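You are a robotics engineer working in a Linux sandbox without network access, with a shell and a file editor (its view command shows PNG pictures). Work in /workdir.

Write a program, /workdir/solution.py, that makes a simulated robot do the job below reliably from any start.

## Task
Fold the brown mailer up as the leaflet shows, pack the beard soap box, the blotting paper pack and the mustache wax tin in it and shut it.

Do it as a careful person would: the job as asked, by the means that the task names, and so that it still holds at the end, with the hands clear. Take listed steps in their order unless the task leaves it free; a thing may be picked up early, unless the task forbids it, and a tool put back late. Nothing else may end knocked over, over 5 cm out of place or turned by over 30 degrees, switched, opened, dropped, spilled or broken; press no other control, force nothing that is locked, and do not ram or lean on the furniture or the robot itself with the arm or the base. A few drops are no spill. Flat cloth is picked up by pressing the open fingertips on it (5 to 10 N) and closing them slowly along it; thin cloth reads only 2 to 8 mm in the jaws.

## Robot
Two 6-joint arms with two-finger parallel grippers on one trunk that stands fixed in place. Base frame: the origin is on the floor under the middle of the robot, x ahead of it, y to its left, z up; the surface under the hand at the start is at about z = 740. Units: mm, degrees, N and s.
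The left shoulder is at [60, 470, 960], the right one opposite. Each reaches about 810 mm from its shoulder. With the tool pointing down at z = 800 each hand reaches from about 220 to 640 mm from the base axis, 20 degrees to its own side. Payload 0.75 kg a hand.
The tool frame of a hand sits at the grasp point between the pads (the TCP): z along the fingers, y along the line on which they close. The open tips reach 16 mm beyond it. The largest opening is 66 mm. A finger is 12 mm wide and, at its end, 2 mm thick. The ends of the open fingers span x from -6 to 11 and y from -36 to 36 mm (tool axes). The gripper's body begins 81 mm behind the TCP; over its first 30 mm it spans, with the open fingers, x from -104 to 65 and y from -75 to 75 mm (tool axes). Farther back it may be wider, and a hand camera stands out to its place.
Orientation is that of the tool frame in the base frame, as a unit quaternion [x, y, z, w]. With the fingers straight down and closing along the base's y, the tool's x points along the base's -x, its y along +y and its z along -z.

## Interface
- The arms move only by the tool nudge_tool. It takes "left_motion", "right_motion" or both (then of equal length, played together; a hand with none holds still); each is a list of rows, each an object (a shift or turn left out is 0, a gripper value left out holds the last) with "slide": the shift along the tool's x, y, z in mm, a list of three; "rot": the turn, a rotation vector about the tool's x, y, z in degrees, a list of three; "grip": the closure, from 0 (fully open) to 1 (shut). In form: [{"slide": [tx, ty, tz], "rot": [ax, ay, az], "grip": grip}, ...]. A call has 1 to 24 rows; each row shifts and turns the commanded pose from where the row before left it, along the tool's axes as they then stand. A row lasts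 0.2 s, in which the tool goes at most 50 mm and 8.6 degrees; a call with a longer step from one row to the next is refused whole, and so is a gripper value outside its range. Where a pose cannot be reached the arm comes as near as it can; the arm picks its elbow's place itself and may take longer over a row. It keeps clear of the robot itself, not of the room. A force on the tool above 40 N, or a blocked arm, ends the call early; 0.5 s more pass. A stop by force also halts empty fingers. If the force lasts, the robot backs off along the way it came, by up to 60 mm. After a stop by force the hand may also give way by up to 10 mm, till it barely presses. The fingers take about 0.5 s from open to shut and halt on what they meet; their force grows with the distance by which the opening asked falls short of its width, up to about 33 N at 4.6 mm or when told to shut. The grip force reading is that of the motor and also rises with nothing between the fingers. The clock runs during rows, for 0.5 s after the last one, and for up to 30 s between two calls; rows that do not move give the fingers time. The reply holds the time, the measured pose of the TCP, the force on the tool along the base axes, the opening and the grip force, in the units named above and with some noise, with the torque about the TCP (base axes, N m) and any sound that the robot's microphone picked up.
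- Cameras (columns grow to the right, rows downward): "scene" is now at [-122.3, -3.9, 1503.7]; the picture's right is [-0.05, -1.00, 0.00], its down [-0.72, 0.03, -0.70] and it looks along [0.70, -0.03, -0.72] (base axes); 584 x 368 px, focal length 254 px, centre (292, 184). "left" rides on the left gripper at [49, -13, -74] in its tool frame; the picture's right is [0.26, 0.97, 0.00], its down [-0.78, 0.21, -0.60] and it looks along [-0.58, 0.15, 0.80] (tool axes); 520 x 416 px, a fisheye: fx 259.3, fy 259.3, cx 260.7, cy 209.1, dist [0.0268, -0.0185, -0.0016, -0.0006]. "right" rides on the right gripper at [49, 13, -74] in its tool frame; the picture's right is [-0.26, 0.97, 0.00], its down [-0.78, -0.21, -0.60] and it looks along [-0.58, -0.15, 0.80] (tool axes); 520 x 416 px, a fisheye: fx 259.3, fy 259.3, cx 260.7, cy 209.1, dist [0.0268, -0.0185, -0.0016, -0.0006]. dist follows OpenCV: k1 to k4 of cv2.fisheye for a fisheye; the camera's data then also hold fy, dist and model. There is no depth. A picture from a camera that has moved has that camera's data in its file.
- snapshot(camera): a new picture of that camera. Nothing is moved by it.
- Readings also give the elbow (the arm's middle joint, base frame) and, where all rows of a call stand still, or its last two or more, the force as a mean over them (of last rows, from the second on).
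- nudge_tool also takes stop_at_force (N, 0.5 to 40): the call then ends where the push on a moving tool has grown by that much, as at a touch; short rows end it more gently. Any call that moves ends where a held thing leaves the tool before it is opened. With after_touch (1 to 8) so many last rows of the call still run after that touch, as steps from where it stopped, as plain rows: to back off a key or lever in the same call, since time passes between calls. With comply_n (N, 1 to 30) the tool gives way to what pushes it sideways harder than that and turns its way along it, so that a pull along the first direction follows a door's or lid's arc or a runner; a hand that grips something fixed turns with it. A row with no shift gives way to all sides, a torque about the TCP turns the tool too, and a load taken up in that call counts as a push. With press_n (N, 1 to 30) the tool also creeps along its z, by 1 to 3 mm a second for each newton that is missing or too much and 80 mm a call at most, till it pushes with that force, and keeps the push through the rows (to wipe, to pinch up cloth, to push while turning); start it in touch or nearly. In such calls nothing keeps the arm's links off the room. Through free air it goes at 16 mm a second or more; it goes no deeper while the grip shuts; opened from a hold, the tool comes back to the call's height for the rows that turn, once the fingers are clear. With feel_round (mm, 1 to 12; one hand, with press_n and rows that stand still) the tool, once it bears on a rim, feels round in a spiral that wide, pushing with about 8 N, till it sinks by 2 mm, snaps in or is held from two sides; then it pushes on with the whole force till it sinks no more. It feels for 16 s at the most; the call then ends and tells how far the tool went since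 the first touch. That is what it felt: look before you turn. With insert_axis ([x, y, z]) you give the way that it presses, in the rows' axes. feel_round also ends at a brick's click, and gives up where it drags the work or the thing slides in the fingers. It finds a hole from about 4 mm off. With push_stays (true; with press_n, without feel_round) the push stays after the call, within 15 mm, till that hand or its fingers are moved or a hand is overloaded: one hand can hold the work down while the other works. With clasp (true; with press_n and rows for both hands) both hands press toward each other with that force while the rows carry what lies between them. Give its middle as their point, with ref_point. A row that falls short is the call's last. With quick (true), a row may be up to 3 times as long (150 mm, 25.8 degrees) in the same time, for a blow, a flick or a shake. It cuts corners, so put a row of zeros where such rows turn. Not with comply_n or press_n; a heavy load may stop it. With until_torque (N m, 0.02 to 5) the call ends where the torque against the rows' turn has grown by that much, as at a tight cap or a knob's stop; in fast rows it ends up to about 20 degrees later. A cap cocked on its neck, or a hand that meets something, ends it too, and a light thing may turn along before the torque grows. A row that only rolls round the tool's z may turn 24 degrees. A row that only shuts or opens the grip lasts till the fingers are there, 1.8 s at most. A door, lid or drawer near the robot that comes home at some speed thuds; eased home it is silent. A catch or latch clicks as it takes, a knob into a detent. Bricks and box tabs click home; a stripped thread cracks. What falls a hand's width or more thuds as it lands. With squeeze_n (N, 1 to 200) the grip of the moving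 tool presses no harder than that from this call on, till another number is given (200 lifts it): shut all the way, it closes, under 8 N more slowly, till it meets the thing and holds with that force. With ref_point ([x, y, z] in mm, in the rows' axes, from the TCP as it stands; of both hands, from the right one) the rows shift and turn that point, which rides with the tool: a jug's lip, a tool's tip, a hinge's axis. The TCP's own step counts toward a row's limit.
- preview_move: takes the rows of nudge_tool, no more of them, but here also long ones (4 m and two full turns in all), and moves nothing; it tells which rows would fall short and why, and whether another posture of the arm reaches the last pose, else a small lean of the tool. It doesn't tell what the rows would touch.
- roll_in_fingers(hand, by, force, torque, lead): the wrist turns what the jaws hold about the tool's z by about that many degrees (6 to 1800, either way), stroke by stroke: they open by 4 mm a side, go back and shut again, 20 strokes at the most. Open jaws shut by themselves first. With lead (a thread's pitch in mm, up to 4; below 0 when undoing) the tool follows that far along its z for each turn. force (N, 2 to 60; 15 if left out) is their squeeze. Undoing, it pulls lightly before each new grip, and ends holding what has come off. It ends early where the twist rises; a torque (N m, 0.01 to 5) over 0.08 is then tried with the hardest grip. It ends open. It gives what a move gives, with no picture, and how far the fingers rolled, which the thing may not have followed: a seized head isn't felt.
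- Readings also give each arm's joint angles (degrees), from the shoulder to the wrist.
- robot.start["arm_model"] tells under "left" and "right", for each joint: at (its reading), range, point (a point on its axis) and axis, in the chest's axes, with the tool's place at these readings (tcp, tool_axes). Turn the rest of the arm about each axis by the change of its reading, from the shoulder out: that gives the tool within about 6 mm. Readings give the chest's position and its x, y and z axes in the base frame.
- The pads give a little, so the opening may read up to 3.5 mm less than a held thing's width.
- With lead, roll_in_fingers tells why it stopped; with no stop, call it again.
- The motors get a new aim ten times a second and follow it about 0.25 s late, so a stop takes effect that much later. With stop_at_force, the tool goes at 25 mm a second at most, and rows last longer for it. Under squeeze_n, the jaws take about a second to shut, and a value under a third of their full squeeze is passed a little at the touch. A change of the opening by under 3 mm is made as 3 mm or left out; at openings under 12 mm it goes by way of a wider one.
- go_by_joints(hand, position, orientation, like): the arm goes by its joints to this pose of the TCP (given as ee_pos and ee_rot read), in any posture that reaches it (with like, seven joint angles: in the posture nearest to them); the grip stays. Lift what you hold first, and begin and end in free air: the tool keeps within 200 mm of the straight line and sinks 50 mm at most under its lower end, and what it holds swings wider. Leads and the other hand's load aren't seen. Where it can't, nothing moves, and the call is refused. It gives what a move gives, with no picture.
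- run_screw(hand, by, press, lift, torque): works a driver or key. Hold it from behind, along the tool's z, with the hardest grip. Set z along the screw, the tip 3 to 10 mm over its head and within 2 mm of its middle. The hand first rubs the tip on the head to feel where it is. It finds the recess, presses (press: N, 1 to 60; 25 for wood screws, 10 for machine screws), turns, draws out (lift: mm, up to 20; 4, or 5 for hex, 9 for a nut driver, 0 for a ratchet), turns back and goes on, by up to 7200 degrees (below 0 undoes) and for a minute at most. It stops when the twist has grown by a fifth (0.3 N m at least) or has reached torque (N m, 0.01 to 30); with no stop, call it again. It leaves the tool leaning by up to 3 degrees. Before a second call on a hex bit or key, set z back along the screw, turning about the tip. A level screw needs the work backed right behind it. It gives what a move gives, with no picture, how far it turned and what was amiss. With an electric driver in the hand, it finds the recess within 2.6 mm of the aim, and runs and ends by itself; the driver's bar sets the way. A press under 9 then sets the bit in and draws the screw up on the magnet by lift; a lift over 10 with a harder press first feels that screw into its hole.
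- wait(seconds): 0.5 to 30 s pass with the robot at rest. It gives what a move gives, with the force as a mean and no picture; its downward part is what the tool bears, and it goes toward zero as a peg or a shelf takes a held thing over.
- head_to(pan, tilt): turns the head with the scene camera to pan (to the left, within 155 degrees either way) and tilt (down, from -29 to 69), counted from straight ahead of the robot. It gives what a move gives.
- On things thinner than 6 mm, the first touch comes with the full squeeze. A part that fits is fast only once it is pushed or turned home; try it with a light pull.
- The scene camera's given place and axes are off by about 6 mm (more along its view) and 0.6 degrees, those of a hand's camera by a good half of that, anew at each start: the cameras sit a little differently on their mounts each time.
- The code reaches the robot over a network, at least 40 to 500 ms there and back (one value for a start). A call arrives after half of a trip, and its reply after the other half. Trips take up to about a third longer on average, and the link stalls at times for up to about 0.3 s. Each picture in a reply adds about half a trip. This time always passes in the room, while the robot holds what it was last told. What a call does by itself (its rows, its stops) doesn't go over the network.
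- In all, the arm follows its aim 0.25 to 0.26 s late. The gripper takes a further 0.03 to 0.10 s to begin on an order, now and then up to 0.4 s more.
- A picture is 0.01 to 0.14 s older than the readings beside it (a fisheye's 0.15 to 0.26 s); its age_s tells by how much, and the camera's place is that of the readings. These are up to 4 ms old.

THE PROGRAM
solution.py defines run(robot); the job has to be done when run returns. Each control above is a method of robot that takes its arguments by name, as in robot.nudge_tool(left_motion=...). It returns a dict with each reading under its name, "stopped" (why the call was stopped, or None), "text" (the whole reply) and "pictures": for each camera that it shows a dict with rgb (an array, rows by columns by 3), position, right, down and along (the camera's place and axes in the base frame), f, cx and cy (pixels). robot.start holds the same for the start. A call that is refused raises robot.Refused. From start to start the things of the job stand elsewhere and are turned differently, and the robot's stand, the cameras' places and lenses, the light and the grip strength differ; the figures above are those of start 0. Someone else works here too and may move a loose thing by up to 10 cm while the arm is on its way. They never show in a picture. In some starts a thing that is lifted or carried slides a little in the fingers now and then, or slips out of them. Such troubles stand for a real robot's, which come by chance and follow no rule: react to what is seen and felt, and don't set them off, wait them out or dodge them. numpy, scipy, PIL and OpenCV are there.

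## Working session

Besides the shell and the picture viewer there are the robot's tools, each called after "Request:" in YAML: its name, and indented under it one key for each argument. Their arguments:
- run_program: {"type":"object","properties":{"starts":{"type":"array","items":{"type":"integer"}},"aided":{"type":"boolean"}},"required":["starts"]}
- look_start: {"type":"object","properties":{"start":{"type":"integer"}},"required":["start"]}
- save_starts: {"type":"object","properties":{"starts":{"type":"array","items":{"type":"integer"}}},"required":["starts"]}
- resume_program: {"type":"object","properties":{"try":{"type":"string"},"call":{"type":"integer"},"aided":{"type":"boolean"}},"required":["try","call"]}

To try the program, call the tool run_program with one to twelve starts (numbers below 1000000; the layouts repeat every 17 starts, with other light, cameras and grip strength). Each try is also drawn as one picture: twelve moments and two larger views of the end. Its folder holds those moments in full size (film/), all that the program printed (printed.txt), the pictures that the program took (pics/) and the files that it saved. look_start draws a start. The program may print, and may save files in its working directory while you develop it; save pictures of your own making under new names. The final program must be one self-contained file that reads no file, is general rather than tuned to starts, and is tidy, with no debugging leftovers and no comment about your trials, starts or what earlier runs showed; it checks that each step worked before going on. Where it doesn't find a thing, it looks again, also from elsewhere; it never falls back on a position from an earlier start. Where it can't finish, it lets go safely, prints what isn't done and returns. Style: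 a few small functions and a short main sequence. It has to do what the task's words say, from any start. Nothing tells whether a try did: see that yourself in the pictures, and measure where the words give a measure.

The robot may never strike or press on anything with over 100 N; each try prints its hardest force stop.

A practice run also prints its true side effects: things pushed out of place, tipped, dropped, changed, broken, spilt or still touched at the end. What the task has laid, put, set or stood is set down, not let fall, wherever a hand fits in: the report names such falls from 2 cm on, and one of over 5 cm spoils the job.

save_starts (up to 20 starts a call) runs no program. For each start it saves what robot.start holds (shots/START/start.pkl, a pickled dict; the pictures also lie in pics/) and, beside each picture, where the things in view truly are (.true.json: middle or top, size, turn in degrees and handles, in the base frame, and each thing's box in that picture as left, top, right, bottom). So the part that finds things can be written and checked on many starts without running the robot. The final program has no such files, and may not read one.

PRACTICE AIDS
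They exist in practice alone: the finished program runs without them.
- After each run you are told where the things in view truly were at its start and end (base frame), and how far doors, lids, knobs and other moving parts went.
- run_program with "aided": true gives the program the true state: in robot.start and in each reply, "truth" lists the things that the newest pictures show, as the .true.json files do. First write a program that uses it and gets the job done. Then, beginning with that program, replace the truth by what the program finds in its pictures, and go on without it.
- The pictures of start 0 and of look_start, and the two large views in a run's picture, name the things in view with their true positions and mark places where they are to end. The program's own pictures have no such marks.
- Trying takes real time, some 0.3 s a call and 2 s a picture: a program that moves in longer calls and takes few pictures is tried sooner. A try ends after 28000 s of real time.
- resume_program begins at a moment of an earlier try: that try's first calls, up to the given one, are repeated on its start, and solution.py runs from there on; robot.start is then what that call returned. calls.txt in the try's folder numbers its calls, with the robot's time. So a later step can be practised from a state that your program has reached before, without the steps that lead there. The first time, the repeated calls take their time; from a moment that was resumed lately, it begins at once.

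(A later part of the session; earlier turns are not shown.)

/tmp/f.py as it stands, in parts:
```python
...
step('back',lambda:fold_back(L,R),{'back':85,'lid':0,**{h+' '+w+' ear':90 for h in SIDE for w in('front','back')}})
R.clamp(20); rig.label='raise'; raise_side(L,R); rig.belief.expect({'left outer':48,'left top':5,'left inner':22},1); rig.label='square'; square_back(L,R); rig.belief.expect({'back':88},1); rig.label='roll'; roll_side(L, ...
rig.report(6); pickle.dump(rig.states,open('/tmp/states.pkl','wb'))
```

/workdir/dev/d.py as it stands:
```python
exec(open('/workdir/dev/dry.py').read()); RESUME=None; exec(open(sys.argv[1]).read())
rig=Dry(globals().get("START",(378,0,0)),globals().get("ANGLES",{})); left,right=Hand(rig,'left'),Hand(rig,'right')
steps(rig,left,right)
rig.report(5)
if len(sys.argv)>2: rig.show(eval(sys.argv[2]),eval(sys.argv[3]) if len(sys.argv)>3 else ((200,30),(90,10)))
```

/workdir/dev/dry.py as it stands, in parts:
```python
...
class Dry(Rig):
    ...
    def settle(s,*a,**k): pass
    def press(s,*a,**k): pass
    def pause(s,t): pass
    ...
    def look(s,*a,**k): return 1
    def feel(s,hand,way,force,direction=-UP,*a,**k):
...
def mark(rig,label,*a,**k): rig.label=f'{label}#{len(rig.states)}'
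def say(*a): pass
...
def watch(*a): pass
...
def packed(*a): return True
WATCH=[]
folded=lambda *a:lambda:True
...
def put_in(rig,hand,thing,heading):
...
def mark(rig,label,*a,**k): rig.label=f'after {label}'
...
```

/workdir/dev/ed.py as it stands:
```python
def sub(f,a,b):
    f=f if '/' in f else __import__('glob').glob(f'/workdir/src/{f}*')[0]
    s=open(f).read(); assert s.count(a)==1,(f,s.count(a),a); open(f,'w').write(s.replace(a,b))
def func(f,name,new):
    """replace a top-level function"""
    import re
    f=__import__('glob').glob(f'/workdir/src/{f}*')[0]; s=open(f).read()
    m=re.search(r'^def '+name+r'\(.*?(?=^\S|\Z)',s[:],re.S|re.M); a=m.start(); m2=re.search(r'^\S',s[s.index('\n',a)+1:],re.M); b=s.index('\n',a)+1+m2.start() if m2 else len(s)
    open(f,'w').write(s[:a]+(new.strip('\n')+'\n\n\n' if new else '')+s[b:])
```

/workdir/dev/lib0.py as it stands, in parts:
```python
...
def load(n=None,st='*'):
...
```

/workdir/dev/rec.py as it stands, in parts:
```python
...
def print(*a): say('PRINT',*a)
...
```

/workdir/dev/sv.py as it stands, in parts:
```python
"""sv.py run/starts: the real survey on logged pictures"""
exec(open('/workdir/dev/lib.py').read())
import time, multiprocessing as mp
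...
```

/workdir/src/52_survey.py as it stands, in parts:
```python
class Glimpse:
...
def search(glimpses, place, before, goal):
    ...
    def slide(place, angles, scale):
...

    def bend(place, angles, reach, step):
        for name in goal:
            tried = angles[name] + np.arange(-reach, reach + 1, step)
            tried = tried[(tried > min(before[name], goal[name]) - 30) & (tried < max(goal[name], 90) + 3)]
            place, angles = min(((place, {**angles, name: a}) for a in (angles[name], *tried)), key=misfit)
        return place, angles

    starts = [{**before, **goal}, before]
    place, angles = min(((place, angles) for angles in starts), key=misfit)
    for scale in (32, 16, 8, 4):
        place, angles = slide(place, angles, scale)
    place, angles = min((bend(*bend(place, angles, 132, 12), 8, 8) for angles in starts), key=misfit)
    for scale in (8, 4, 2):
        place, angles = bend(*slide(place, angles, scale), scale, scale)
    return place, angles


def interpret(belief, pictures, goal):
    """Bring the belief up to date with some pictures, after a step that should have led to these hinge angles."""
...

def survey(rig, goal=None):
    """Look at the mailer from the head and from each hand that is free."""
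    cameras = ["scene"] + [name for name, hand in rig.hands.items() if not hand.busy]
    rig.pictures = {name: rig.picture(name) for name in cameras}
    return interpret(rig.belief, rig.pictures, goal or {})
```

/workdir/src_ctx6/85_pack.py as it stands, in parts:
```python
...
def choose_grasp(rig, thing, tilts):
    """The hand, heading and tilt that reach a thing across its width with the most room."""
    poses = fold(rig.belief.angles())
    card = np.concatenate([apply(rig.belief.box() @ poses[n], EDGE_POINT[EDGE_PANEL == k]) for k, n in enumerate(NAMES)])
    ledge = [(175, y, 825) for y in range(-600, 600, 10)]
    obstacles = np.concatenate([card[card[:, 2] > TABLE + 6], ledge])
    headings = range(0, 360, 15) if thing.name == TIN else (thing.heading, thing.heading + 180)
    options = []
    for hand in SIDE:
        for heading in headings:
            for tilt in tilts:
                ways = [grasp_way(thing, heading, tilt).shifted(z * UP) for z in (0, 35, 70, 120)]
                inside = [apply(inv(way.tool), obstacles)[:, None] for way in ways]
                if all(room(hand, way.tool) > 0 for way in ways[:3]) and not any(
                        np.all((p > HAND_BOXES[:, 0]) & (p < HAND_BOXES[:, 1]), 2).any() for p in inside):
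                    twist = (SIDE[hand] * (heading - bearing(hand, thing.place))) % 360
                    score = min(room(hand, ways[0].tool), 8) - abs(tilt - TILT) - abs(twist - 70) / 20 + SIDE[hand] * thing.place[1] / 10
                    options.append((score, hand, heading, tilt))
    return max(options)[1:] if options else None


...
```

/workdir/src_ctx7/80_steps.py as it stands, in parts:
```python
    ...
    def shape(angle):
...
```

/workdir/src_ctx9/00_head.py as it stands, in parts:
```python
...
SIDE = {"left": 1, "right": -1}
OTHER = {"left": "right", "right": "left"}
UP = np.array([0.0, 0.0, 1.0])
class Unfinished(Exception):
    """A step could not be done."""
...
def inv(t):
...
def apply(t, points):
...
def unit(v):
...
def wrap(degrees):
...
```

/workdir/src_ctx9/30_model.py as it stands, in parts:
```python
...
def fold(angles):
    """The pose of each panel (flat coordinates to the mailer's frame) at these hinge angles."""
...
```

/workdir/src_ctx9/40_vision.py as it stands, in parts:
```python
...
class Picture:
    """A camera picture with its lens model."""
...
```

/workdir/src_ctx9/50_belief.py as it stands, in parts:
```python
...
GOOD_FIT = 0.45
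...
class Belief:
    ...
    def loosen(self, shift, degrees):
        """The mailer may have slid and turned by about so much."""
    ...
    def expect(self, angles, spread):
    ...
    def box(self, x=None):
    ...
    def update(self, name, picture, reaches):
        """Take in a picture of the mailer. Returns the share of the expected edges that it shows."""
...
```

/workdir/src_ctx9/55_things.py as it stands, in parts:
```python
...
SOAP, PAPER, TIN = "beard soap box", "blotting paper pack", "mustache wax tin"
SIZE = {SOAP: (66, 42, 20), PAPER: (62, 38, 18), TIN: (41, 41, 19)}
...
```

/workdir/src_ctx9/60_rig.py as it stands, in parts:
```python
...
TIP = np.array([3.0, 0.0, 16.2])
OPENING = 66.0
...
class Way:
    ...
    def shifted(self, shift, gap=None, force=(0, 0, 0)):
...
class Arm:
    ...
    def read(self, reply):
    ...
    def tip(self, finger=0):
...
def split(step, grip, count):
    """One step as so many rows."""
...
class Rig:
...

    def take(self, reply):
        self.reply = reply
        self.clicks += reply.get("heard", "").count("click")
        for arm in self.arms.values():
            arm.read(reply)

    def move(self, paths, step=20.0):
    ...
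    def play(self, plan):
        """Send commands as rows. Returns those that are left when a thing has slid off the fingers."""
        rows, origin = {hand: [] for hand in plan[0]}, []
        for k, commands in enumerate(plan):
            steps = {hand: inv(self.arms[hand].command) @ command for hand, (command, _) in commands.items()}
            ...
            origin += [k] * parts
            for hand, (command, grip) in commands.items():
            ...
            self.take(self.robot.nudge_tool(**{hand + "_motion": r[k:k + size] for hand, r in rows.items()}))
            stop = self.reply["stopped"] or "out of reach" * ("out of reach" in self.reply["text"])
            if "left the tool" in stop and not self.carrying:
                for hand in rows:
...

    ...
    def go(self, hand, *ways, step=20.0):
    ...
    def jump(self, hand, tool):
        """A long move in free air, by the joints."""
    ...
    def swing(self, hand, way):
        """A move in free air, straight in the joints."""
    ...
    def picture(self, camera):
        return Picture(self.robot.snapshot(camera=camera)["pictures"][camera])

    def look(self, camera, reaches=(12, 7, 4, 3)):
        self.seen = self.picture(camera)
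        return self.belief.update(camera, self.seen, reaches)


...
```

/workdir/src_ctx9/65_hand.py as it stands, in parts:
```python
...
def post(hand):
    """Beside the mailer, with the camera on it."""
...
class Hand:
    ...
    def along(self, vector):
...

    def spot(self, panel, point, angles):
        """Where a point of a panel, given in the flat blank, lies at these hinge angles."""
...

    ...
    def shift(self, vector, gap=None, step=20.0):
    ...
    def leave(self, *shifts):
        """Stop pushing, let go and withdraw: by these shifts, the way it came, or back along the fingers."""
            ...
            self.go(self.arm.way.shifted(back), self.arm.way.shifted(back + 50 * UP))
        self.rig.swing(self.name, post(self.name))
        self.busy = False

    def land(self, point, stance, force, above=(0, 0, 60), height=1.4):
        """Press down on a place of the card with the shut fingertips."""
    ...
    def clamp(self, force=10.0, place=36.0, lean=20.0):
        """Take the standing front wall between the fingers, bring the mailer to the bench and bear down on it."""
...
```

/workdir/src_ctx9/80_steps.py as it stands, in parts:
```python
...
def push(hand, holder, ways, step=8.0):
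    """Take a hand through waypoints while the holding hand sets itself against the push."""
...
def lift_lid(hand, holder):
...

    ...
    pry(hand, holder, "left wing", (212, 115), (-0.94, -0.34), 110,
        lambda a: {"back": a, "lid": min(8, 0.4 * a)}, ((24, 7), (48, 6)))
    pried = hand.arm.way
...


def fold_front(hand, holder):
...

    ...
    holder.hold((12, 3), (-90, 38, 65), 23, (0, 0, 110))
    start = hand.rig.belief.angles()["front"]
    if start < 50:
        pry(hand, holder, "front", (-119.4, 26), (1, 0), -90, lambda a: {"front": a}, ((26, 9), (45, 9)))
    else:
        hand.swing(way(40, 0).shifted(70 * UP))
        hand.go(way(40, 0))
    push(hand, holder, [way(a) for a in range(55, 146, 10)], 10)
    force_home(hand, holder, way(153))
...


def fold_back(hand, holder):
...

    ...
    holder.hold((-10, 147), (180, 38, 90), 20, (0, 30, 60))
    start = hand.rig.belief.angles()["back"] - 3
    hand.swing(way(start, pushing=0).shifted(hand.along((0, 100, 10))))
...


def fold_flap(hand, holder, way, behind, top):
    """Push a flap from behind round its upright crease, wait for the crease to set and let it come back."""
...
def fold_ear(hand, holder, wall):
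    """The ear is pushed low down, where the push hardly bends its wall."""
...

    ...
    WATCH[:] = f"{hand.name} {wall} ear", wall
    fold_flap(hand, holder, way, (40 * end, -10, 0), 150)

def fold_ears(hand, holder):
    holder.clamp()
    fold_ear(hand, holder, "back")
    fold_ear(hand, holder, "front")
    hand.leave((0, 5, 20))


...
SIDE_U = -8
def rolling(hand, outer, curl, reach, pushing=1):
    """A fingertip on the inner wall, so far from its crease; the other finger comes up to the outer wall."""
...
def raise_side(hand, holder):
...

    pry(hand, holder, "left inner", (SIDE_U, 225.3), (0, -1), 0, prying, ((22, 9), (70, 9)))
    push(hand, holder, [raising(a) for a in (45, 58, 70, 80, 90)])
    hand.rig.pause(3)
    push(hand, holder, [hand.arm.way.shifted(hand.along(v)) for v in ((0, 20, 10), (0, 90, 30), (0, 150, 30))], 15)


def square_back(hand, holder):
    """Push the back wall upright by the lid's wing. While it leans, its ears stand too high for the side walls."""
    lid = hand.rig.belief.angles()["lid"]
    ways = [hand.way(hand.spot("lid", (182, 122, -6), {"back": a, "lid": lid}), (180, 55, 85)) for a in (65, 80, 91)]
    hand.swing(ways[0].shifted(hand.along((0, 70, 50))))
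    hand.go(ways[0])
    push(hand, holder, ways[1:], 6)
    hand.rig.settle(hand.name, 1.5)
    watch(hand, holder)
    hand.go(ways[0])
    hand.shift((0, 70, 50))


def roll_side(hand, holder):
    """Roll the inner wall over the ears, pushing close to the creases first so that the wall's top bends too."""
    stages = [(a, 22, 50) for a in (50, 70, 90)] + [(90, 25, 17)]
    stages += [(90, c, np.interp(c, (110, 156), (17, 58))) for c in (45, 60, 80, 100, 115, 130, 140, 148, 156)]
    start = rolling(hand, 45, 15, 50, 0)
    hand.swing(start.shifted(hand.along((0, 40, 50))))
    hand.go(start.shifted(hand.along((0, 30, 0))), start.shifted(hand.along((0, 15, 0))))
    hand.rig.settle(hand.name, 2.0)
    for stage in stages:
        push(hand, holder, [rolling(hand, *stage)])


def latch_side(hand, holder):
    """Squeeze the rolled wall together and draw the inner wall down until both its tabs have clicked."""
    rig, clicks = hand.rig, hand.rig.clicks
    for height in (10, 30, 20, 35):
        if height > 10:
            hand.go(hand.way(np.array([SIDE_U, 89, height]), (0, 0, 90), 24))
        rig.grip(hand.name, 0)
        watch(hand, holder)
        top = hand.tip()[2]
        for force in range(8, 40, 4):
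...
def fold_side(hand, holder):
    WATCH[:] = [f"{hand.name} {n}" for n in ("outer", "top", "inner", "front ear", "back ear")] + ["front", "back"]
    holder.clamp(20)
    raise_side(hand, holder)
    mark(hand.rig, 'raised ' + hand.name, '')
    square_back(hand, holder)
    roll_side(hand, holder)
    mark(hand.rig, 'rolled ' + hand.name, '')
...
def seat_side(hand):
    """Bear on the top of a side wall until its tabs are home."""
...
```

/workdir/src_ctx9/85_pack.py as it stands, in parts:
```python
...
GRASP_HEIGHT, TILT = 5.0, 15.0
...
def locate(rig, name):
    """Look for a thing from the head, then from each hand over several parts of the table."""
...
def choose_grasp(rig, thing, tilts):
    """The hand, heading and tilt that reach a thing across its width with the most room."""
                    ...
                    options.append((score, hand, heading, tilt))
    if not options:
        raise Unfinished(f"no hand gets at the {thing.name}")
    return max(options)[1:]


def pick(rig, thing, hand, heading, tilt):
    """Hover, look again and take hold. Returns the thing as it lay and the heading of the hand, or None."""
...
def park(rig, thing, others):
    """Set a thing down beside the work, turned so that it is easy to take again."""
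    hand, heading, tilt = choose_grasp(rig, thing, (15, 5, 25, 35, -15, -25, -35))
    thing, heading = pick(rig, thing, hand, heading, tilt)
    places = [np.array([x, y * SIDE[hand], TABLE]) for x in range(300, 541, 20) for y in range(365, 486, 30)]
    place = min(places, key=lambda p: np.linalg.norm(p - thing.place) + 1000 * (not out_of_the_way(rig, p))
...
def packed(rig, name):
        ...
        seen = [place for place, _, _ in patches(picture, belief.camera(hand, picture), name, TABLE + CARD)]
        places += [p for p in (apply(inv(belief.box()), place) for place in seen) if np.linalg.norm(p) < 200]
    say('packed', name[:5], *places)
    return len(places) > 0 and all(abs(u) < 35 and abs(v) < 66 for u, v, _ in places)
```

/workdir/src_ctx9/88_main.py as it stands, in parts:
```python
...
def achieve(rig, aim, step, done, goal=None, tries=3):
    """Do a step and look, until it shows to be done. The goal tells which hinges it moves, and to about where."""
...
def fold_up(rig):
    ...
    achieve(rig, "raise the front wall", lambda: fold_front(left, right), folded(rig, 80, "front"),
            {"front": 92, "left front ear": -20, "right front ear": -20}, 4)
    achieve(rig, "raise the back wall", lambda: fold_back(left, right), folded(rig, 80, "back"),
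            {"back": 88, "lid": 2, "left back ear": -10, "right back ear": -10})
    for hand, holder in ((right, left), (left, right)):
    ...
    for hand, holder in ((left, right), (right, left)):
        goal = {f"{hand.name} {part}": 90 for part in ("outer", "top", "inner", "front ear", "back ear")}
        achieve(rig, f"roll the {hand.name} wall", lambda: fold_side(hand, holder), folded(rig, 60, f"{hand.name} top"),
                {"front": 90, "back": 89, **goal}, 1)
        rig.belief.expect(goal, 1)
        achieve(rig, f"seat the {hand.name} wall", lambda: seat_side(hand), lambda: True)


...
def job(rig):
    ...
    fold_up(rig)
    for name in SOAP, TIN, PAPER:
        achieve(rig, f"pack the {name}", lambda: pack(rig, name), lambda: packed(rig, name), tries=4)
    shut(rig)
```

```bash
cd /workdir; export OMP_NUM_THREADS=1 OPENBLAS_NUM_THREADS=1; cat > /tmp/e.py <<'E'
import sys; sys.path.insert(0,'/workdir/dev')
from ed import *
sub('52','''    starts = [{**before, **goal}, before]
    place, angles = min(((place, angles) for angles in starts), key=misfit)
    for scale in (32, 16, 8, 4):
        place, angles = slide(place, angles, scale)
    place, angles = min((bend(*bend(place, angles, 132, 12), 8, 8) for angles in starts), key=misfit)
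    for scale in (8, 4, 2):
        place, angles = bend(*slide(place, angles, scale), scale, scale)
    return place, angles
''','''    def refine(place, angles):
        for scale in (32, 16, 8, 4):
            place, angles = slide(place, angles, scale)
        place, angles = bend(place, angles, 132, 12)
        for scale in (8, 4, 2):
            place, angles = bend(*slide(place, angles, scale), scale, scale)
        return place, angles

    starts = [(place, {**before, **goal})]
    if goal:
        starts.append(min((bend(place, angles, 132, 12) for angles in (before, {**before, **goal})), key=misfit))
    return min((refine(*start) for start in starts), key=misfit)
''')
E
python3 /tmp/e.py; time python3 dev/sv.py 50/35,38,43,45 49/27,23
```

```text
35: 31 surveys
35/14 roll the left wall [0.89 0.79 0.74] e[ 1.3 -0.3 -0.3] Li 99(90) Lt 81(62)
35/17 roll the right wal [0.83 0.74 0.66] e[ 1.  -0.8  0.5] Rt 82(64) Ri 98(88)
38: 20 surveys
38/10 raise the back wal [0.94 0.87 0.83] e[ 1.  -0.6  0.4] Rbe -25(-34)
38/11 fold in the right  [0.88 0.68] e[ 0.9 -0.6  0.2] F 89(82)
38/16 roll the left wall [0.88 0.73 0.73] e[1.6 0.3 0. ] Li 72(82)
43: 30 surveys
43/14 roll the left wall [0.88 0.67 0.8 ] e[0.2 1.3 0. ] Li 72(90) Lt 33(-0) Lo 51(60)
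43/17 roll the right wal [0.84 0.69 0.69] e[-0.5  0.9 -0.7] Ri 98(88)
43/25 fold the left wing [0.85 0.75 0.78] e[0.8 3.5 0.1] 
45: 32 surveys
45/11 fold in the right  [0.88 0.74] e[ 1.6 -0.1 -0.4] F 90(81)
45/16 roll the left wall [0.89 0.7  0.78] e[ 1.3 -1.  -0.4] Li 101(60) Lt 78(90)
45/19 roll the right wal [0.88 0.69 0.69] e[ 1.3 -0.7 -0.6] Rt 80(90) Ri 99(86)
27: 18 surveys
27/9 raise the front wa [0.34 0.23 0.16] e[ 1.2 -3.9 -1.7] Lfe -39(92) Rfe -39(92)
27/12 fold in the right  [0.87 0.78] e[ 2.9 -1.1 -0.1] F 90(81)
27/17 roll the left wall [0.94 0.54 0.78] e[ 1.8 -1.2 -0.5] Li 71(52) Lt 41(58)
23: 35 surveys
23/10 raise the front wa [0.33 0.2  0.2 ] e[ 1.4 -0.5 -0.9] Rfe -37(92) Lfe -37(92)
23/13 fold in the right  [0.84 0.76] e[-0.3  0.   0.2] F 90(80)
23/18 roll the left wall [0.89 0.85 0.74] e[0.2 0.5 0.4] Li 97(84)
23/21 roll the right wal [0.87 0.88 0.72] e[0.7 0.3 0.3] Rt 81(60) Ri 98(90)
real	4m39.697s
user	8m3.580s
sys	0m0.945s
```

```bash
cd /workdir; export OMP_NUM_THREADS=1 OPENBLAS_NUM_THREADS=1; cat > /tmp/o.py <<'E'
exec(open('/workdir/dev/lib.py').read())
np.set_printoptions(precision=0,suppress=True,linewidth=170)
heard=set()
for d in sorted(glob.glob('runs/04[349]_start*')+glob.glob('runs/050_start*')):
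    L=pickle.load(open(d+'/log.pkl','rb')); first={}; moved={}
    for i,(m,kw,r) in enumerate(L):
        if r.get('heard'): heard.add((m,r['heard']))
        for t in r.get('truth') or []:
            if t['name'] in SIZE:
                n=t['name'][:5]; p=np.array([*t['centre'],t['yaw']])
                if n not in first: first[n]=p; 
                elif n not in moved and np.linalg.norm(p[:2]-first[n][:2])>8: moved[n]=(p,r['time'],min(np.linalg.norm(np.array(r[h+'_ee_pos'])-p[:3]) for h in SIDE) if 'left_ee_pos' in r else -1)
    print(d[5:],*[f"{n}{first[n][[0,1,3]]}"+(f"->{moved[n][0][[0,1,3]]}@{moved[n][1]:.0f}s" if n in moved and (moved[n][2]>45 or moved[n][2]<0) else '') for n in first])
print(heard)
for s in range(17):
    T=json.load(open(glob.glob(f'shots/{s}/pics/*scene.true.json')[0])); T=T.get('things',T) if isinstance(T,dict) else T
    print(s,*[f"{t['name'][:5]}{np.array([*t['centre'][:2],t['yaw']])}" for t in T if t['name'] in SIZE])
E
python3 /tmp/o.py
```

```text
043_start20 beard[298. 400.  59.] blott[432. 460. 112.] musta[ 362. -213.  -57.]
043_start23 beard[475. 303.  72.] blott[359. 413. 150.] musta[ 437. -261.  -22.]
043_start29 beard[598. 322.  32.] blott[647. 126. -45.] musta[ 433. -463.  -66.]
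044_start17 beard[ 294.  372. -165.] blott[563. 300. 128.]->[592. 357. 125.]@48s musta[ 278. -213.  -14.]
044_start19 beard[506. 433. -14.] blott[417. 326. 148.] musta[ 507. -234. -134.]
044_start22 beard[555. 399.   2.] blott[320. 297. 103.] musta[ 311. -330. -166.]->[ 270. -286. -164.]@117s
044_start27 beard[329. 353.  88.] blott[505. 416.  64.] musta[ 425. -329.   79.]
044_start37 beard[298. 400.  59.]->[324. 439.  59.]@54s blott[432. 460. 112.] musta[ 362. -213.  -57.]
049_start15 beard[ 407.  363. -117.] blott[553. 312. 105.] musta[ 384. -289. -163.]
049_start17 beard[ 294.  372. -165.] blott[563. 300. 128.] musta[ 278. -213.  -14.]
049_start19 beard[506. 433. -14.] blott[417. 326. 148.] musta[ 507. -234. -134.]
049_start23 beard[475. 303.  72.]->[500. 257.  79.]@48s blott[359. 413. 150.] musta[ 437. -261.  -22.]
049_start27 beard[329. 353.  88.] blott[505. 416.  64.] musta[ 425. -329.   79.]Traceback (most recent call last):
  File "/tmp/o.py", line 12, in <module>
    elif n not in moved and np.linalg.norm(p[:2]-first[n][:2])>8: moved[n]=(p,r['time'],min(np.linalg.norm(np.array(r[h+'_ee_pos'])-p[:3]) for h in SIDE) if 'left_ee_pos' in r else -1)
                                                                              ~^^^^^^^^
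KeyError: 'time'
```

```bash
cd /workdir; export OMP_NUM_THREADS=1 OPENBLAS_NUM_THREADS=1; sed -i "s/r\['time'\]/r.get('time',0)/; s#runs/04\[349\]_start\*')+glob#runs/049_start37')+glob#" /tmp/o.py; python3 /tmp/o.py
```

```text
049_start37 beard[298. 400.  59.] blott[432. 460. 112.] musta[ 362. -213.  -57.]->[ 396. -169.  -58.]@0s
050_start35 beard[432. 296. -54.] blott[487. 422. -43.] musta[ 432. -266.   56.]
050_start38 beard[472. 318.  56.] blott[363. 453.  28.] musta[ 289. -332.   94.]
050_start39 beard[555. 398.   2.] blott[320. 297. 103.] musta[ 311. -330. -166.]
050_start41 beard[249. 337.  38.] blott[454. 296. -96.] musta[ 487. -277.  139.]
050_start42 beard[413. 421. -25.] blott[633. 280. -71.]->[646. 337. -72.]@60s musta[ 338. -268.  -46.]
050_start43 beard[276. 392.  68.] blott[ 404.  303. -137.] musta[ 432. -285. -171.]
050_start45 beard[ 381.  342. -110.] blott[634. 308.  26.] musta[ 282. -375.  -97.]
050_start46 beard[598. 322.  32.] blott[647. 126. -45.] musta[ 433. -463.  -66.]
{('nudge_tool', 'click, click')}
0 beard[ 294.  372. -165.] blott[563. 300. 128.] musta[ 278. -214.  -14.]
1 beard[432. 296. -54.] blott[487. 422. -43.] musta[ 432. -266.   56.]
2 beard[506. 433. -14.] blott[417. 326. 148.] musta[ 507. -234. -134.]
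3 beard[298. 400.  59.] blott[432. 460. 112.] musta[ 362. -213.  -57.]
4 beard[472. 318.  56.] blott[363. 453.  28.] musta[ 289. -332.   94.]
5 beard[555. 398.   2.] blott[320. 297. 103.] musta[ 311. -330. -166.]
6 beard[475. 303.  72.] blott[359. 413. 150.] musta[ 437. -261.  -22.]
7 beard[249. 337.  38.] blott[454. 296. -96.] musta[ 487. -277.  139.]
8 beard[413. 421. -25.] blott[633. 280. -71.] musta[ 338. -268.  -46.]
9 beard[276. 392.  68.] blott[ 404.  303. -137.] musta[ 432. -285. -171.]
10 beard[329. 353.  88.] blott[505. 416.  64.] musta[ 425. -329.   79.]
11 beard[ 381.  343. -110.] blott[634. 309.  26.] musta[ 283. -375.  -97.]
12 beard[598. 322.  32.] blott[647. 126. -45.] musta[ 433. -463.  -66.]
13 beard[464. 296.  58.] blott[521. 386.  -4.] musta[ 406. -266.  111.]
14 beard[ 591.  330. -143.] blott[361. 319.  75.] musta[ 457. -262.  -69.]
15 beard[ 407.  363. -117.] blott[553. 312. 105.] musta[ 384. -289. -163.]
16 beard[ 393.  386. -134.] blott[291. 294.  72.] musta[ 463. -222.  -35.]
```

```bash
cd /workdir; for s in 35 39 42 43 45; do echo $s; dev/ss 50 $s | grep -E "packed|down"; done; for s in 19 23 37; do echo $s;  dev/ss 49 $s | grep -E "packed"; done
```

```text
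35
[14] down beard soap box [-2.6  0.9  1. ] 41.1 [-0.4 -0.3  5.1]
[17] down mustache wax tin [ 3.2  0.4 -1.6] 40.5 [-2.8 -0.7  7.6]
[79] down beard soap box [ 1.1 -2.2  3.6] 40.9 [-2.6  3.3  6.1]
[82] packed beard [-1.3 23.6  1.4] [-1.3 51.9  1.4]
[86] down mustache wax tin [2.7 1.8 2.7] 39.6 [-2.1 -2.2  5.9]
[89] packed musta [  5.2 -57.    1.4] [-13.8 195.1   1.4]
[93] packed musta [  5.8 -56.6   1.4]
[97] down blotting paper pack [ 1.4 -1.6  0.8] 36.3 [-2.3  4.2  6.5]
[100] packed blott [  5.  -10.4   1.4] [ 4.8 -4.   1.4]
39
[15] down blotting paper pack [ 1.3 -0.2 -0.6] 36.2 [-3.2  1.2  9.4]
[18] down mustache wax tin [-1.2 -2.9 -1.7] 39.7 [-1.   1.   4.4]
[82] down beard soap box [ 1.8 -2.3  6.7] 40.9 [-0.8  0.9  5. ]
[85] packed beard [ 6.2 25.2  1.4] [ 6.2 51.6  1.4]
[91] packed musta [  -2.3 -141.7    1.4]
[95] packed musta [  -2.5 -141.7    1.4]
[99] packed musta [  -2.1 -141.7    1.4]
[103] packed musta [  -2.1 -141.6    1.4]
42
[25] down mustache wax tin [ 3.5 -0.  -0.8] 39.9 [-1.4 -1.5  4.8]
[102] down beard soap box [ 0.9 -0.6  6.8] 41.0 [ 0.6 -1.   5. ]
[105] packed beard [ 8.4 27.9  1.4] [ 9.2 56.3  1.4]
[109] down mustache wax tin [3.4 2.5 2.6] 39.9 [-3.4 -5.4  6. ]
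[112] packed musta [  4.5 -54.    1.4] [  5.9 -27.3   1.4]
[116] packed blott
[120] packed blott
[124] packed blott
[128] packed blott
43
[14] down blotting paper pack [ 2.8 -2.6 -0.5] 36.3 [-4.2  0.1  8.9]
[17] down mustache wax tin [ 3.6  1.5 -1.4] 40.3 [-2.7  0.3  6. ]
[79] down beard soap box [-0.9  1.8  4.2] 41.2 [-0.8  2.4  2.9]
[82] packed beard [-2.1 52.9  1.4]
[86] down mustache wax tin [3.2 3.3 3. ] 39.9 [-0.9 -2.3  4.8]
[89] packed musta [  6.8 -53.2   1.4] [  7.7 -27.9   1.4]
[93] down blotting paper pack [-0.   0.4 -1. ] 36.3 [-1.3  1.5  4.3]
[96] packed blott [  2.7 -11.    1.4] [2.6 0.1 1.4]
45
[28] down blotting paper pack [ 3.2 -0.6  1.1] 36.3 [-3.2  0.7  4.7]
[100] down beard soap box [ 2.8 -1.4  5.6] 41.0 [-1.4  2.9  5.7]
[103] packed beard [ 5.3 26.6  1.4] [ 6.2 55.3  1.4]
[107] down mustache wax tin [2.8 2.7 2.5] 40.2 [-1.9 -3.7  6.1]
[110] packed musta [  4.4 -51.7   1.4]
[115] down blotting paper pack [ 2.2 -2.   3. ] 36.3 [-1.3  3.5  4.9]
[118] packed blott [ 4.4 -8.7  1.4] [ 4.8 -1.4  1.4]
19
[91] packed beard [ 6.  26.6  1.4] [ 6.2 58.4  1.4]
[98] packed musta [  3.9 -55.4   1.4]
[105] packed blott [ 7.9 -4.9  1.4] [ 7.6 -2.4  1.4]
23
[104] packed beard
[111] packed beard [ 4.3 27.7  1.4] [ 4.  52.8  1.4]
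[118] packed musta [  3.6 -54.5   1.4]
[125] packed blott [ 3.  -7.8  1.4] [ 3.2 -0.2  1.4]
37
[96] packed beard [-1.1 26.9  1.4] [-0.3 52.3  1.4]
[103] packed musta [  2.6 -60.4   1.4]
[110] packed blott [ 0.7 -6.3  1.4] [1.9 0.9 1.4]
```

```bash
cd /workdir; export OMP_NUM_THREADS=1 OPENBLAS_NUM_THREADS=1; cat > /tmp/e.py <<'E'
import sys; sys.path.insert(0,'/workdir/dev')
from ed import *
func('52','survey','''
def survey(rig, goal=None):
    """Look at the mailer from the head and from each hand that is free. A poor fit puts every fold in doubt."""
    cameras = ["scene"] + [name for name, hand in rig.hands.items() if not hand.busy]
    rig.pictures = {name: rig.picture(name) for name in cameras}
    shares = interpret(rig.belief, rig.pictures, goal or {})
    if np.mean(shares) < GOOD_FIT:
        folds = {name: angle for name, angle in rig.belief.angles().items() if abs(angle) > 5}
        shares = interpret(rig.belief, rig.pictures, {**folds, **(goal or {})})
    return shares
''')
sub('60','''    def take(self, reply):
        self.reply = reply
        self.clicks += reply.get("heard", "").count("click")
        for arm in self.arms.values():
            arm.read(reply)
''','''    def listen(self, reply):
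        self.clicks += reply.get("heard", "").count("click")
        return reply

    def take(self, reply):
        self.reply = self.listen(reply)
        for arm in self.arms.values():
            arm.read(reply)
''')
sub('60','''Picture(self.robot.snapshot(camera=camera)["pictures"][camera])''','''Picture(self.listen(self.robot.snapshot(camera=camera))["pictures"][camera])''')
sub('60','''            stop = self.reply["stopped"] or "out of reach" * ("out of reach" in self.reply["text"])
''','''            short = max(map(float, re.findall(r"short by ([\\d.]+) mm", self.reply["text"])), default=0)
            stop = self.reply["stopped"] or "out of reach" * (short > 10)
''')
sub('60','''        self.seen = self.picture(camera)
        return self.belief.update(camera, self.seen, reaches)''','''        return self.belief.update(camera, self.picture(camera), reaches)''')
sub('65','''    def spot(self, panel, point, angles):''','''    def angles(self):
        """The hinge angles, named as for the left hand."""
        swap = {self.name: "left", OTHER[self.name]: "right"}
        return {" ".join(swap.get(word, word) for word in name.split()): angle
                for name, angle in self.rig.belief.angles().items()}

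    def spot(self, panel, point, angles):''')
sub('65','''        self.rig.swing(self.name, post(self.name))
        self.busy = False
''','''        self.rig.swing(self.name, post(self.name))
        self.rig.jump(self.name, post(self.name).tool)
        self.busy = False
''')
func('80','pry','''
def pry(hand, holder, panel, edge, inward, heading, shape, strokes, slack):
    """Lift a flat panel with one upright finger against its cut edge; shape(angle) gives the hinge angles.

    The first stroke (angle, force) holds by friction alone and leaves the edge a little up; the second gets under it.
    A finger that gets ahead of its way by more than the slack has slipped."""
    rig, edge, inward = hand.rig, np.array([*edge, 0.0]), unit([*inward, 0])
    outward = np.degrees(np.arctan2(-inward[1], -inward[0]))
    finger = np.sign(wrap(heading - outward))

    def way(point, force=0.0):
        return hand.way(point, (heading, 6, outward), OPENING, finger, force * inward)

    def stage(angle, depth, force):
        point = hand.spot(panel, edge, shape(angle))
        return way(point + (level - min(depth, point[2] / 2)) * UP - (force == 0) * 6 * inward, force)

    def stroke(low, top, force, depth):
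        for part in (0.1, 2, force):
            start = stage(low, depth, part)
            push(hand, holder, [start.shifted(0 * UP, force=start.force + hand.arm.way.force[2] * UP)], 2)
            if low == 0:
                rig.press(hand.name, 4)
        push(hand, holder, [stage(a, depth, force if a < 30 else 0.6 * force) for a in np.linspace(low, top, 9)[1:]], 5)
        ahead = np.linalg.norm(hand.arm.tip() - apply(hand.arm.way.tool, TIP))
        rig.pause(3)
        return ahead

    def find_table(clearance):
        hand.go(way(edge - clearance * inward + 9 * UP))
        rig.feel(hand.name, way(edge - clearance * inward + 4 * UP), 2.0)
        return hand.tip(finger)[2] + 0.4

    hand.swing(way(edge - 5 * inward + 60 * UP))
    hand.go(way(edge - 5 * inward + 25 * UP))
    rig.belief.loosen(3, 1)
    rig.look(hand.name)
    (first, force), (second, _) = strokes
    level, height, low = find_table(5), hand.spot(panel, edge, hand.angles())[2], 0
    if height > 20:
        low = min(range(second - 4), key=lambda a: abs(hand.spot(panel, edge, shape(a))[2] - height))
        hand.go(stage(low, 10, 0))
    else:
        for more in (0, 3, 5):
            held = stroke(0, first, force + more, 0) < slack
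            push(hand, holder, [stage(t * first, 0, 0) for t in (1, 0.6, 0.3)], 10)
            level = find_table(5 if held else 8)
            if held:
                break
            say('slip', more)
    if stroke(low, *strokes[1], 10) > 22:
        raise Unfinished("the edge slipped off the finger")
''')
sub('80','((24, 7), (48, 6)))','((22, 9), (48, 6)), 15)')
sub('80','''    start = hand.rig.belief.angles()["front"]
    if start < 50:
        pry(hand, holder, "front", (-119.4, 26), (1, 0), -90, lambda a: {"front": a}, ((26, 9), (45, 9)))
    else:
        hand.swing(way(40, 0).shifted(70 * UP))
        hand.go(way(40, 0))
''','''    if hand.angles()["front"] < 32:
        pry(hand, holder, "front", (-119.4, 26), (1, 0), -90, lambda a: {"front": a}, ((26, 9), (45, 9)), 10)
    else:
        start = way(30, 0).shifted(hand.along((-6, 0, 0)))
        hand.swing(start.shifted(70 * UP))
        hand.go(start)
        push(hand, holder, [way(a) for a in (35, 45)], 6)
''')
sub('80','start = hand.rig.belief.angles()["back"] - 3','start = hand.angles()["back"] - 3')
sub('80','fold_flap(hand, holder, way, (40 * end, -10, 0), 150)','fold_flap(hand, holder, way, (36 * end, -10, 0), 150)')
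sub('80','''    fold_ear(hand, holder, "back")
    fold_ear(hand, holder, "front")
    hand.leave((0, 5, 20))
''','''    for wall in "back", "front":
        if hand.angles()[f"left {wall} ear"] < 70:
            fold_ear(hand, holder, wall)
    hand.leave((0, 5, 20))
''')
sub('80','''    pry(hand, holder, "left inner", (SIDE_U, 225.3), (0, -1), 0, prying, ((22, 9), (70, 9)))
''','''    WATCH[:] = [f"{hand.name} {n}" for n in ("outer", "top", "inner", "front ear", "back ear")] + ["front", "back"]
    holder.clamp(20)
    pry(hand, holder, "left inner", (SIDE_U, 225.3), (0, -1), 0, prying, ((22, 9), (70, 9)), 20)
''')
sub('80','''    push(hand, holder, [hand.arm.way.shifted(hand.along(v)) for v in ((0, 20, 10), (0, 90, 30), (0, 150, 30))], 15)
''','''    push(hand, holder, [hand.arm.way.shifted(hand.along(v)) for v in ((0, 20, 10), (0, 90, 30), (0, 150, 30))], 15)
    hand.leave((0, 0, 30))
''')
func('80','square_back','''
def square_back(hand, holder):
    """Push the back wall nearly upright by the lid's wing.

    Leaning more, its ears stand too high for the side walls; leaning less, the wings are in their way."""
    lid = hand.angles()["lid"]
    ways = [hand.way(hand.spot("lid", (182, 122, -6), {"back": a, "lid": lid}), (180, 55, 85)) for a in (65, 74, 81, 85.5)]
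    hand.swing(ways[0].shifted(hand.along((0, 70, 50))))
    for way in ways:
        hand.go(way, step=6)
        hand.rig.settle(hand.name, 1.2)
        watch(hand, holder)
    hand.go(ways[0])
    hand.shift((0, 70, 50))
''')
func('80','roll_side','''
def roll_side(hand, holder):
    """Roll the inner wall over the ears, pushing close to the creases first so that the wall's top bends too."""
    def on_outer(angle, pushing=1):
        angles = {"left outer": angle}
        force = pushing * 2.5 * fold(angles)["left outer"][:3, 2] * (1, 1, 0)
        return hand.way(hand.spot("left outer", (SIDE_U, 152, -2), angles), (0, 10, 90), OPENING, 1, force)

    ways = [rolling(hand, 90, c, np.interp(c, (110, 156), (17, 58))) for c in (45, 60, 80, 100, 115, 130, 140, 148, 156)]
    if hand.angles()["left top"] + hand.angles()["left inner"] < 60:
        start = rolling(hand, 45, 15, 50, 0)
        ways = [rolling(hand, a, 22, 50) for a in (50, 70, 90)] + [rolling(hand, 90, 25, 17)] + ways
    else:
        start = on_outer(45, 0)
        ways = [on_outer(a) for a in (50, 70, 90)] + [on_outer(90).shifted(11 * UP, force=ways[3].force)] + ways[3:]
    hand.swing(start.shifted(hand.along((0, 40, 50))))
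    hand.go(start.shifted(hand.along((0, 30, 0))), start.shifted(hand.along((0, 15, 0))))
    hand.rig.settle(hand.name, 2.0)
    for way in ways:
        push(hand, holder, [way])
''')
sub('80','''    holder.clamp(20)
    raise_side(hand, holder)
    mark(hand.rig, 'raised ' + hand.name, '')
    square_back(hand, holder)
''','''    holder.clamp(20)
    square_back(hand, holder)
    mark(hand.rig, 'squared ' + hand.name, '')
''')
sub('88','''{"back": 88, "lid": 2, "left back ear": -10, "right back ear": -10})''','''{"back": 95, "lid": 2, "front": 84, "left back ear": -30, "right back ear": -30})''')
sub('88','''{"front": 92, "left front ear": -20, "right front ear": -20}, 4)''','''{"front": 92, "left front ear": -35, "right front ear": -35}, 4)''')
sub('88','''        goal = {f"{hand.name} {part}": 90 for part in ("outer", "top", "inner", "front ear", "back ear")}
        achieve(rig, f"roll the {hand.name} wall", lambda: fold_side(hand, holder), folded(rig, 60, f"{hand.name} top"),
                {"front": 90, "back": 89, **goal}, 1)
        rig.belief.expect(goal, 1)
        achieve(rig, f"seat the {hand.name} wall", lambda: seat_side(hand), lambda: True)
''','''        outer, top, inner, *ears = (f"{hand.name} {part}" for part in ("outer", "top", "inner", "front ear", "back ear"))
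        achieve(rig, f"raise the {hand.name} wall", lambda: raise_side(hand, holder), folded(rig, 30, outer),
                {outer: 44, top: 10, inner: 10})
        achieve(rig, f"roll the {hand.name} wall", lambda: fold_side(hand, holder), folded(rig, 76, outer),
                {"front": 90, "back": 87, outer: 90, top: 85, inner: 92})
        rig.belief.expect(dict.fromkeys((outer, top, inner, *ears), 90), 1)
        achieve(rig, f"seat the {hand.name} wall", lambda: seat_side(hand), lambda: rig.clicks >= (2 if hand is left else 4))
''')
sub('85','''    if not options:
        raise Unfinished(f"no hand gets at the {thing.name}")
    return max(options)[1:]
''','''    return max(options)[1:] if options else None
''')
sub('85','''    hand, heading, tilt = choose_grasp(rig, thing, (15, 5, 25, 35, -15, -25, -35))
    thing, heading = pick(rig, thing, hand, heading, tilt)
''','''    grasp = choose_grasp(rig, thing, (15, 5, 25, 35, 45, -15, -25, -35, -45))
    if grasp is None:
        raise Unfinished(f"no hand gets at the {thing.name}")
    hand, heading, tilt = grasp
    thing, heading = pick(rig, thing, hand, heading, tilt)
''')
func('85','pack','''
def pack(rig, name, waiting):
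    """Put a thing in the mailer. One that lies badly for that is first set down where it lies better."""
    thing = locate(rig, name)
    grasp = choose_grasp(rig, thing, [TILT])
    if grasp is None:
        park(rig, thing, [locate(rig, other) for other in waiting])
    else:
        put_in(rig, grasp[0], *pick(rig, thing, *grasp))
''')
sub('85','''        places += [p for p in (apply(inv(belief.box()), place) for place in seen) if np.linalg.norm(p) < 200]
    say('packed', name[:5], *places)
    return len(places) > 0 and all(abs(u) < 35 and abs(v) < 66 for u, v, _ in places)''','''        places += [apply(inv(belief.box()), place) for place in seen]
    say('packed', name[:5], *places)
    return any(abs(u) < 35 and abs(v) < 66 for u, v, _ in places)''')
sub('88','''    for name in SOAP, TIN, PAPER:
        achieve(rig, f"pack the {name}", lambda: pack(rig, name), lambda: packed(rig, name), tries=4)
''','''    waiting = [SOAP, TIN, PAPER]
    while waiting:
        name = waiting.pop(0)
        achieve(rig, f"pack the {name}", lambda: pack(rig, name, waiting), lambda: packed(rig, name), tries=6)
''')
E
python3 /tmp/e.py; sed -n 1,206p dev/dry.py | head -120; cat /tmp/d.py /tmp/f.py dev/df 2>/dev/null
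```

```text
"""Dry run: a fake robot that follows the waypoints, with clearances to the card, table, platform and other hand."""
exec(open('/workdir/dev/lib.py').read())
from scipy.spatial import ConvexHull,cKDTree
from scipy.ndimage import distance_transform_edt as edt
def bx(x,y,z): return np.array([(a,b,c) for a in x for b in y for c in z],float)
FING=np.array([(x,y,16.5) for x in(-1.5,7.5) for y in(0,2)]+[(-25,y,-43) for y in(0,25)]+[(19,0,-30),(19,21,-30),(27,1,-50),(27,25,-50)]+[(x,y,-72) for x in(-19,19) for y in(6.5,25)],float)
def hulls(hand,gap):
    s=SIDE[hand]
    return {'f+':FING+(0,gap/2,0),'f-':(FING+(0,gap/2,0))*(1,-1,1),'rail':bx((-17,17),(-74,74),(-72,-97)),'d405':bx((-112,-65),(-35,35),(-97,-137)),
      'motor':bx((-65,12),(-20,20),(-97,-135)),'eye':bx((43,67),(-13*s-12,-13*s+12),(-70,-94)),'stalk':bx((17,45),(-13*s-6,-13*s+6),(-80,-97)),'wrist':bx((-35,35),(-35,35),(-135,-230))}
def surf(V,d):
    H=ConvexHull(V); out=[]
    for t in V[H.simplices]:
        n=int(max(np.linalg.norm(t-np.roll(t,1,0),axis=1))/d)+1
        out+=[t[0]+(t[1]-t[0])*i/n+(t[2]-t[0])*j/n for i in range(n+1) for j in range(n+1-i)]
    out=np.array(out); _,k=np.unique(np.round(out/d*1.3),axis=0,return_index=True); return np.vstack([out[k],V])
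_C={}
def cloud(hand,gap):
    key=(hand,round(gap))
    if key not in _C:
        d={}
        for n,V in hulls(hand,round(gap)).items():
            p=surf(V,2.5 if n[0]=='f' else 5)
            if n[0]=='f': d['tip'+n[1]]=p[p[:,2]>6]; d[n]=p[p[:,2]<=6]
            else: d[n]=p
        _C[key]=(list(d),np.vstack(list(d.values())),np.concatenate([[k]*len(p) for k,p in enumerate(d.values())]))
    return _C[key]
def _sd(n):
    m=np.zeros((1000,1200),np.uint8); cv2.fillPoly(m,[np.round((np.array(PANELS[n][3])+(300,250))*16).astype(np.int32)],1,shift=3); return (edt(m==0)/2).astype(np.float32)
SD={n:_sd(n) for n in NAMES}
def panel_dist(n,T,P):
    p=apply(inv(T),P); c=np.round((p[:,:2]+(300,250))*2).astype(int); cc=np.clip(c,0,(1199,999))
    return np.hypot(SD[n][cc[:,1],cc[:,0]]+np.abs(c-cc).sum(1)/2,np.maximum(np.abs(p[:,2])-CARD/2,0))
def clearances(state,hand):
    """{(part, thing): distance}"""
    tool,gap=state[hand]; names,P,lab=cloud(hand,gap); P=apply(tool,P); out={}
    def add(thing,d):
        if d.min()<30:
            for k in np.unique(lab[d<30]): out[names[k],thing]=d[lab==k].min()
    poses=fold(state['angles'])
    for n in NAMES:
        T=state['box']@poses[n]
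        if n!='floor' and abs(T[2,2]-1)<1e-4 and abs(T[2,3]-741.4)<.5: continue
        add(n,panel_dist(n,T,P))
    add('table',P[:,2]-TABLE); add('platform',np.hypot(np.maximum(P[:,0]-175,0),np.maximum(np.abs(P[:,2]-825)-9,0)))
    add('leaflet',(590+.68*(P[:,2]-740)-P[:,0])*.83)
    t2,g2=state[OTHER[hand]]
    if np.linalg.norm(t2[:3,3]-tool[:3,3])<420:
        d=cKDTree(apply(t2,cloud(OTHER[hand],g2)[1][::3])).query(P,distance_upper_bound=45)[0]; add('other+25',d-25)
    return out
def draw(state,az=200,el=30,size=(400,330),scale=0.85,centre=(0,0,70)):
    R=ry(el)@rz(-az); B=inv(state['box']); faces=[]
    poses=fold(state['angles'])
    for n in NAMES:
        o=np.array(PANELS[n][3],float); T=poses[n]; faces.append((apply(T,np.c_[o,0*o[:,0]]),np.array([205,160,105]),T[:3,2],-500 if abs(T[2,2]-1)<1e-3 and abs(T[2,3])<.5 else 0))
    for h in SIDE:
        tool,gap=state[h]
        for V in hulls(h,gap).values():
            V=apply(B@tool,V); H=ConvexHull(V)
            for t,e in zip(V[H.simplices],H.equations):
                if (R@e[:3])[0]>0: faces.append((t,np.array([90,110,170] if h=='left' else [90,160,110]),e[:3],0))
    im=np.full((size[1],size[0],3),250,np.uint8); zb=np.full(im.shape[:2],-1e9); yy,xx=np.mgrid[:size[1],:size[0]]
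    for V,col,n,bias in faces:
        p=(V-centre)@R.T; q=np.c_[size[0]/2+p[:,1]*scale,size[1]/2-p[:,2]*scale]; nn=R@n
        if abs(nn[0])<1e-3: nn[0]=1e-3
        m=np.zeros(im.shape[:2],np.uint8); pts=[np.round(q*4).astype(np.int32)]; cv2.fillPoly(m,pts,1,shift=2)
        if len(V)>3: cv2.polylines(m,pts,True,2,1,shift=2)
        w=np.nonzero(m); dep=np.clip(p[0,0]-(nn[1]*(xx[w]-q[0,0])-nn[2]*(yy[w]-q[0,1]))/scale/nn[0],p[:,0].min(),p[:,0].max()); ok=dep>zb[w]
        w=(w[0][ok],w[1][ok]); zb[w]=dep[ok]; im[w]=(col*(0.65+0.35*abs(n@unit([-.3,.5,.8]))))[None]*np.where(m[w]==2,.5,1)[:,None]
    return im
class Dry(Rig):
    def __init__(s,box=(300,0,0),angles={}):
        s.belief=Belief(); s.belief.x[s.belief.BOX]=box[0],box[1],0,0,0,box[2]; s.belief.expect(angles,1); s.states=[]; s.label=''; s.base='floor'
        s.arms={h:Arm(h,s.belief,s._reply({k:post(k) for k in SIDE})) for h in SIDE}; s.hands={h:Hand(s,h) for h in SIDE}; s.carrying=False
    def _reply(s,ways):
        r={}
        for h,w in ways.items(): r.update({h+'_ee_rot':Rotation.from_matrix(w.tool[:3,:3]).as_quat(),h+'_ee_pos':w.tool[:3,3],h+'_finger_gap':w.gap,h+'_ft_force':[0,0,0]})
        return r
    def move(s,paths,step=20):
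        for ways in zip(*paths.values()):
            starts=[s.arms[h].way for h in paths]; n=max(s.row_count(a,b,8) for a,b in zip(starts,ways)); a0=s.belief.angles(); a1=dict(a0)
            for w in ways: a1.update(getattr(w,'angles',{})); s.base=getattr(w,'base',s.base)
            for t in np.arange(1,n+1)/n:
                for h,a,b in zip(paths,starts,ways): s.arms[h].way=a.toward(b,t)
                s.states.append(dict(label=s.label,moving=list(paths),end=t==1,angles=(A:={k:a0[k]+(a1[k]-a0[k])*t for k in a0}),box=s.belief.box()@inv(fold(A)[s.base]),**{h:(s.arms[h].way.tool,s.arms[h].way.gap) for h in SIDE}))
            s.belief.expect(a1,1)
        s.take(s._reply({h:s.arms[h].way for h in SIDE}))
    def settle(s,*a,**k): pass
    def press(s,*a,**k): pass
    def pause(s,t): pass
    clicks=0
    def grip(s,hand,gap): s.clicks+=1; s.go(hand,s.arms[hand].way.shifted(0*UP,gap)); s.arms[hand].gap=max(gap,2.8); return max(gap,2.8)
    def look(s,*a,**k): return 1
    def feel(s,hand,way,force,direction=-UP,*a,**k):
        s.go(hand,way); return way
    def report(s,limit=8,only=None):
        for label in dict.fromkeys(st['label'] for st in s.states):
            if only and not any(label.startswith(o) for o in only): continue
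            worst={}; Q={h:[] for h in SIDE}
            for i,st in enumerate(s.states):
                if st['label']!=label: continue
                for h in SIDE:
                    q=inverse(h,st[h][0]); w=np.linalg.norm(apply(st[h][0],(0,0,-HAND))-shoulder(h))
                    if h in st['moving']: Q[h].append([w,*q])
                    for (part,thing),d in clearances(st,h).items():
                        k=(h[0]+':'+part,thing)
                        if d<(22 if thing in('platform','leaflet') else limit) and d<worst.get(k,(99,))[0]-.01: worst[k]=(d,i)
            ids=[i for i,st in enumerate(s.states) if st['label']==label]
            txt=f'{label} [{ids[0]}-{ids[-1]}]'
            for h,q in Q.items():
                if q: q=np.array(q); txt+=f' {h[0]}: reach {q[:,0].max():.0f} j2 {q[:,2].max():.0f} roll {q[:,4].min():.0f}..{q[:,4].max():.0f} bend {q[:,5].min():.0f}..{q[:,5].max():.0f} twist {q[:,6].min():.0f}..{q[:,6].max():.0f}'+(' ELBOW' if q[:,3].max()>172 else '')
            print(txt); w=[f'{k[0]}/{k[1].replace("left ","L").replace("right ","R")} {d:.0f}@{i}' for k,(d,i) in worst.items() if not(k[1] in('table','floor') and d>-1.5 and ('tip' in k[0] or d>2 and ':f' in k[0]))]
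            if w: print('    ',', '.join(w))
    def show(s,ids,views=((200,30),),cols=4,**k): sheet([draw(s.states[i],a,e,**k) for a,e in views for i in ids],cols=cols,labels=list(ids)*len(views))
_last=[None]; _spot=Hand.spot; _way=Hand.way
def _spot2(s,panel,point,angles): _last[0]=dict(angles,base='floor'); return _spot(s,panel,point,angles)
Hand.spot=_spot2
def _way2(s,*a,**k):
    w=_way(s,*a,**k)
    if _last[0] is not None: w.base=_last[0].pop('base'); w.angles={n.replace('left',s.name):v for n,v in _last[0].items()}; _last[0]=None
exec(open('/workdir/dev/dry.py').read())
rig=start(int(sys.argv[1])); calibrate=lambda rig:None; job(rig); rig.report(4); pickle.dump(rig.states,open('/tmp/states.pkl','wb'))
exec(open('/workdir/dev/dry.py').read())
rig=Dry(NEAR); L,R=rig.hands.values()
def step(name,f,goal): rig.label=name; f(); withdraw(rig); survey(rig,goal)
step('lift',lambda:lift_lid(L,R),{'back':35,'lid':0})
step('drag',lambda:drag(rig,BENCH),{})
step('front',lambda:fold_front(L,R),{'front':92})
step('back',lambda:fold_back(L,R),{'back':85,'lid':0,**{h+' '+w+' ear':90 for h in SIDE for w in('front','back')}})
R.clamp(20); rig.label='raise'; raise_side(L,R); rig.belief.expect({'left outer':48,'left top':5,'left inner':22},1); rig.label='square'; square_back(L,R); rig.belief.expect({'back':88},1); rig.label='roll'; roll_side(L,R)
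rig.report(6); pickle.dump(rig.states,open('/tmp/states.pkl','wb'))
#!/bin/bash
sed 's/[lr]:\(tip\|f\)[+-]\/\([LR]\(front ear\|back ear\|inner\|top\|outer\|wing\)\|front\|back\|lid\|tuck\|floor\) [0-9]*@[0-9]*,\? \?//g' | grep -v '^ *$'
```

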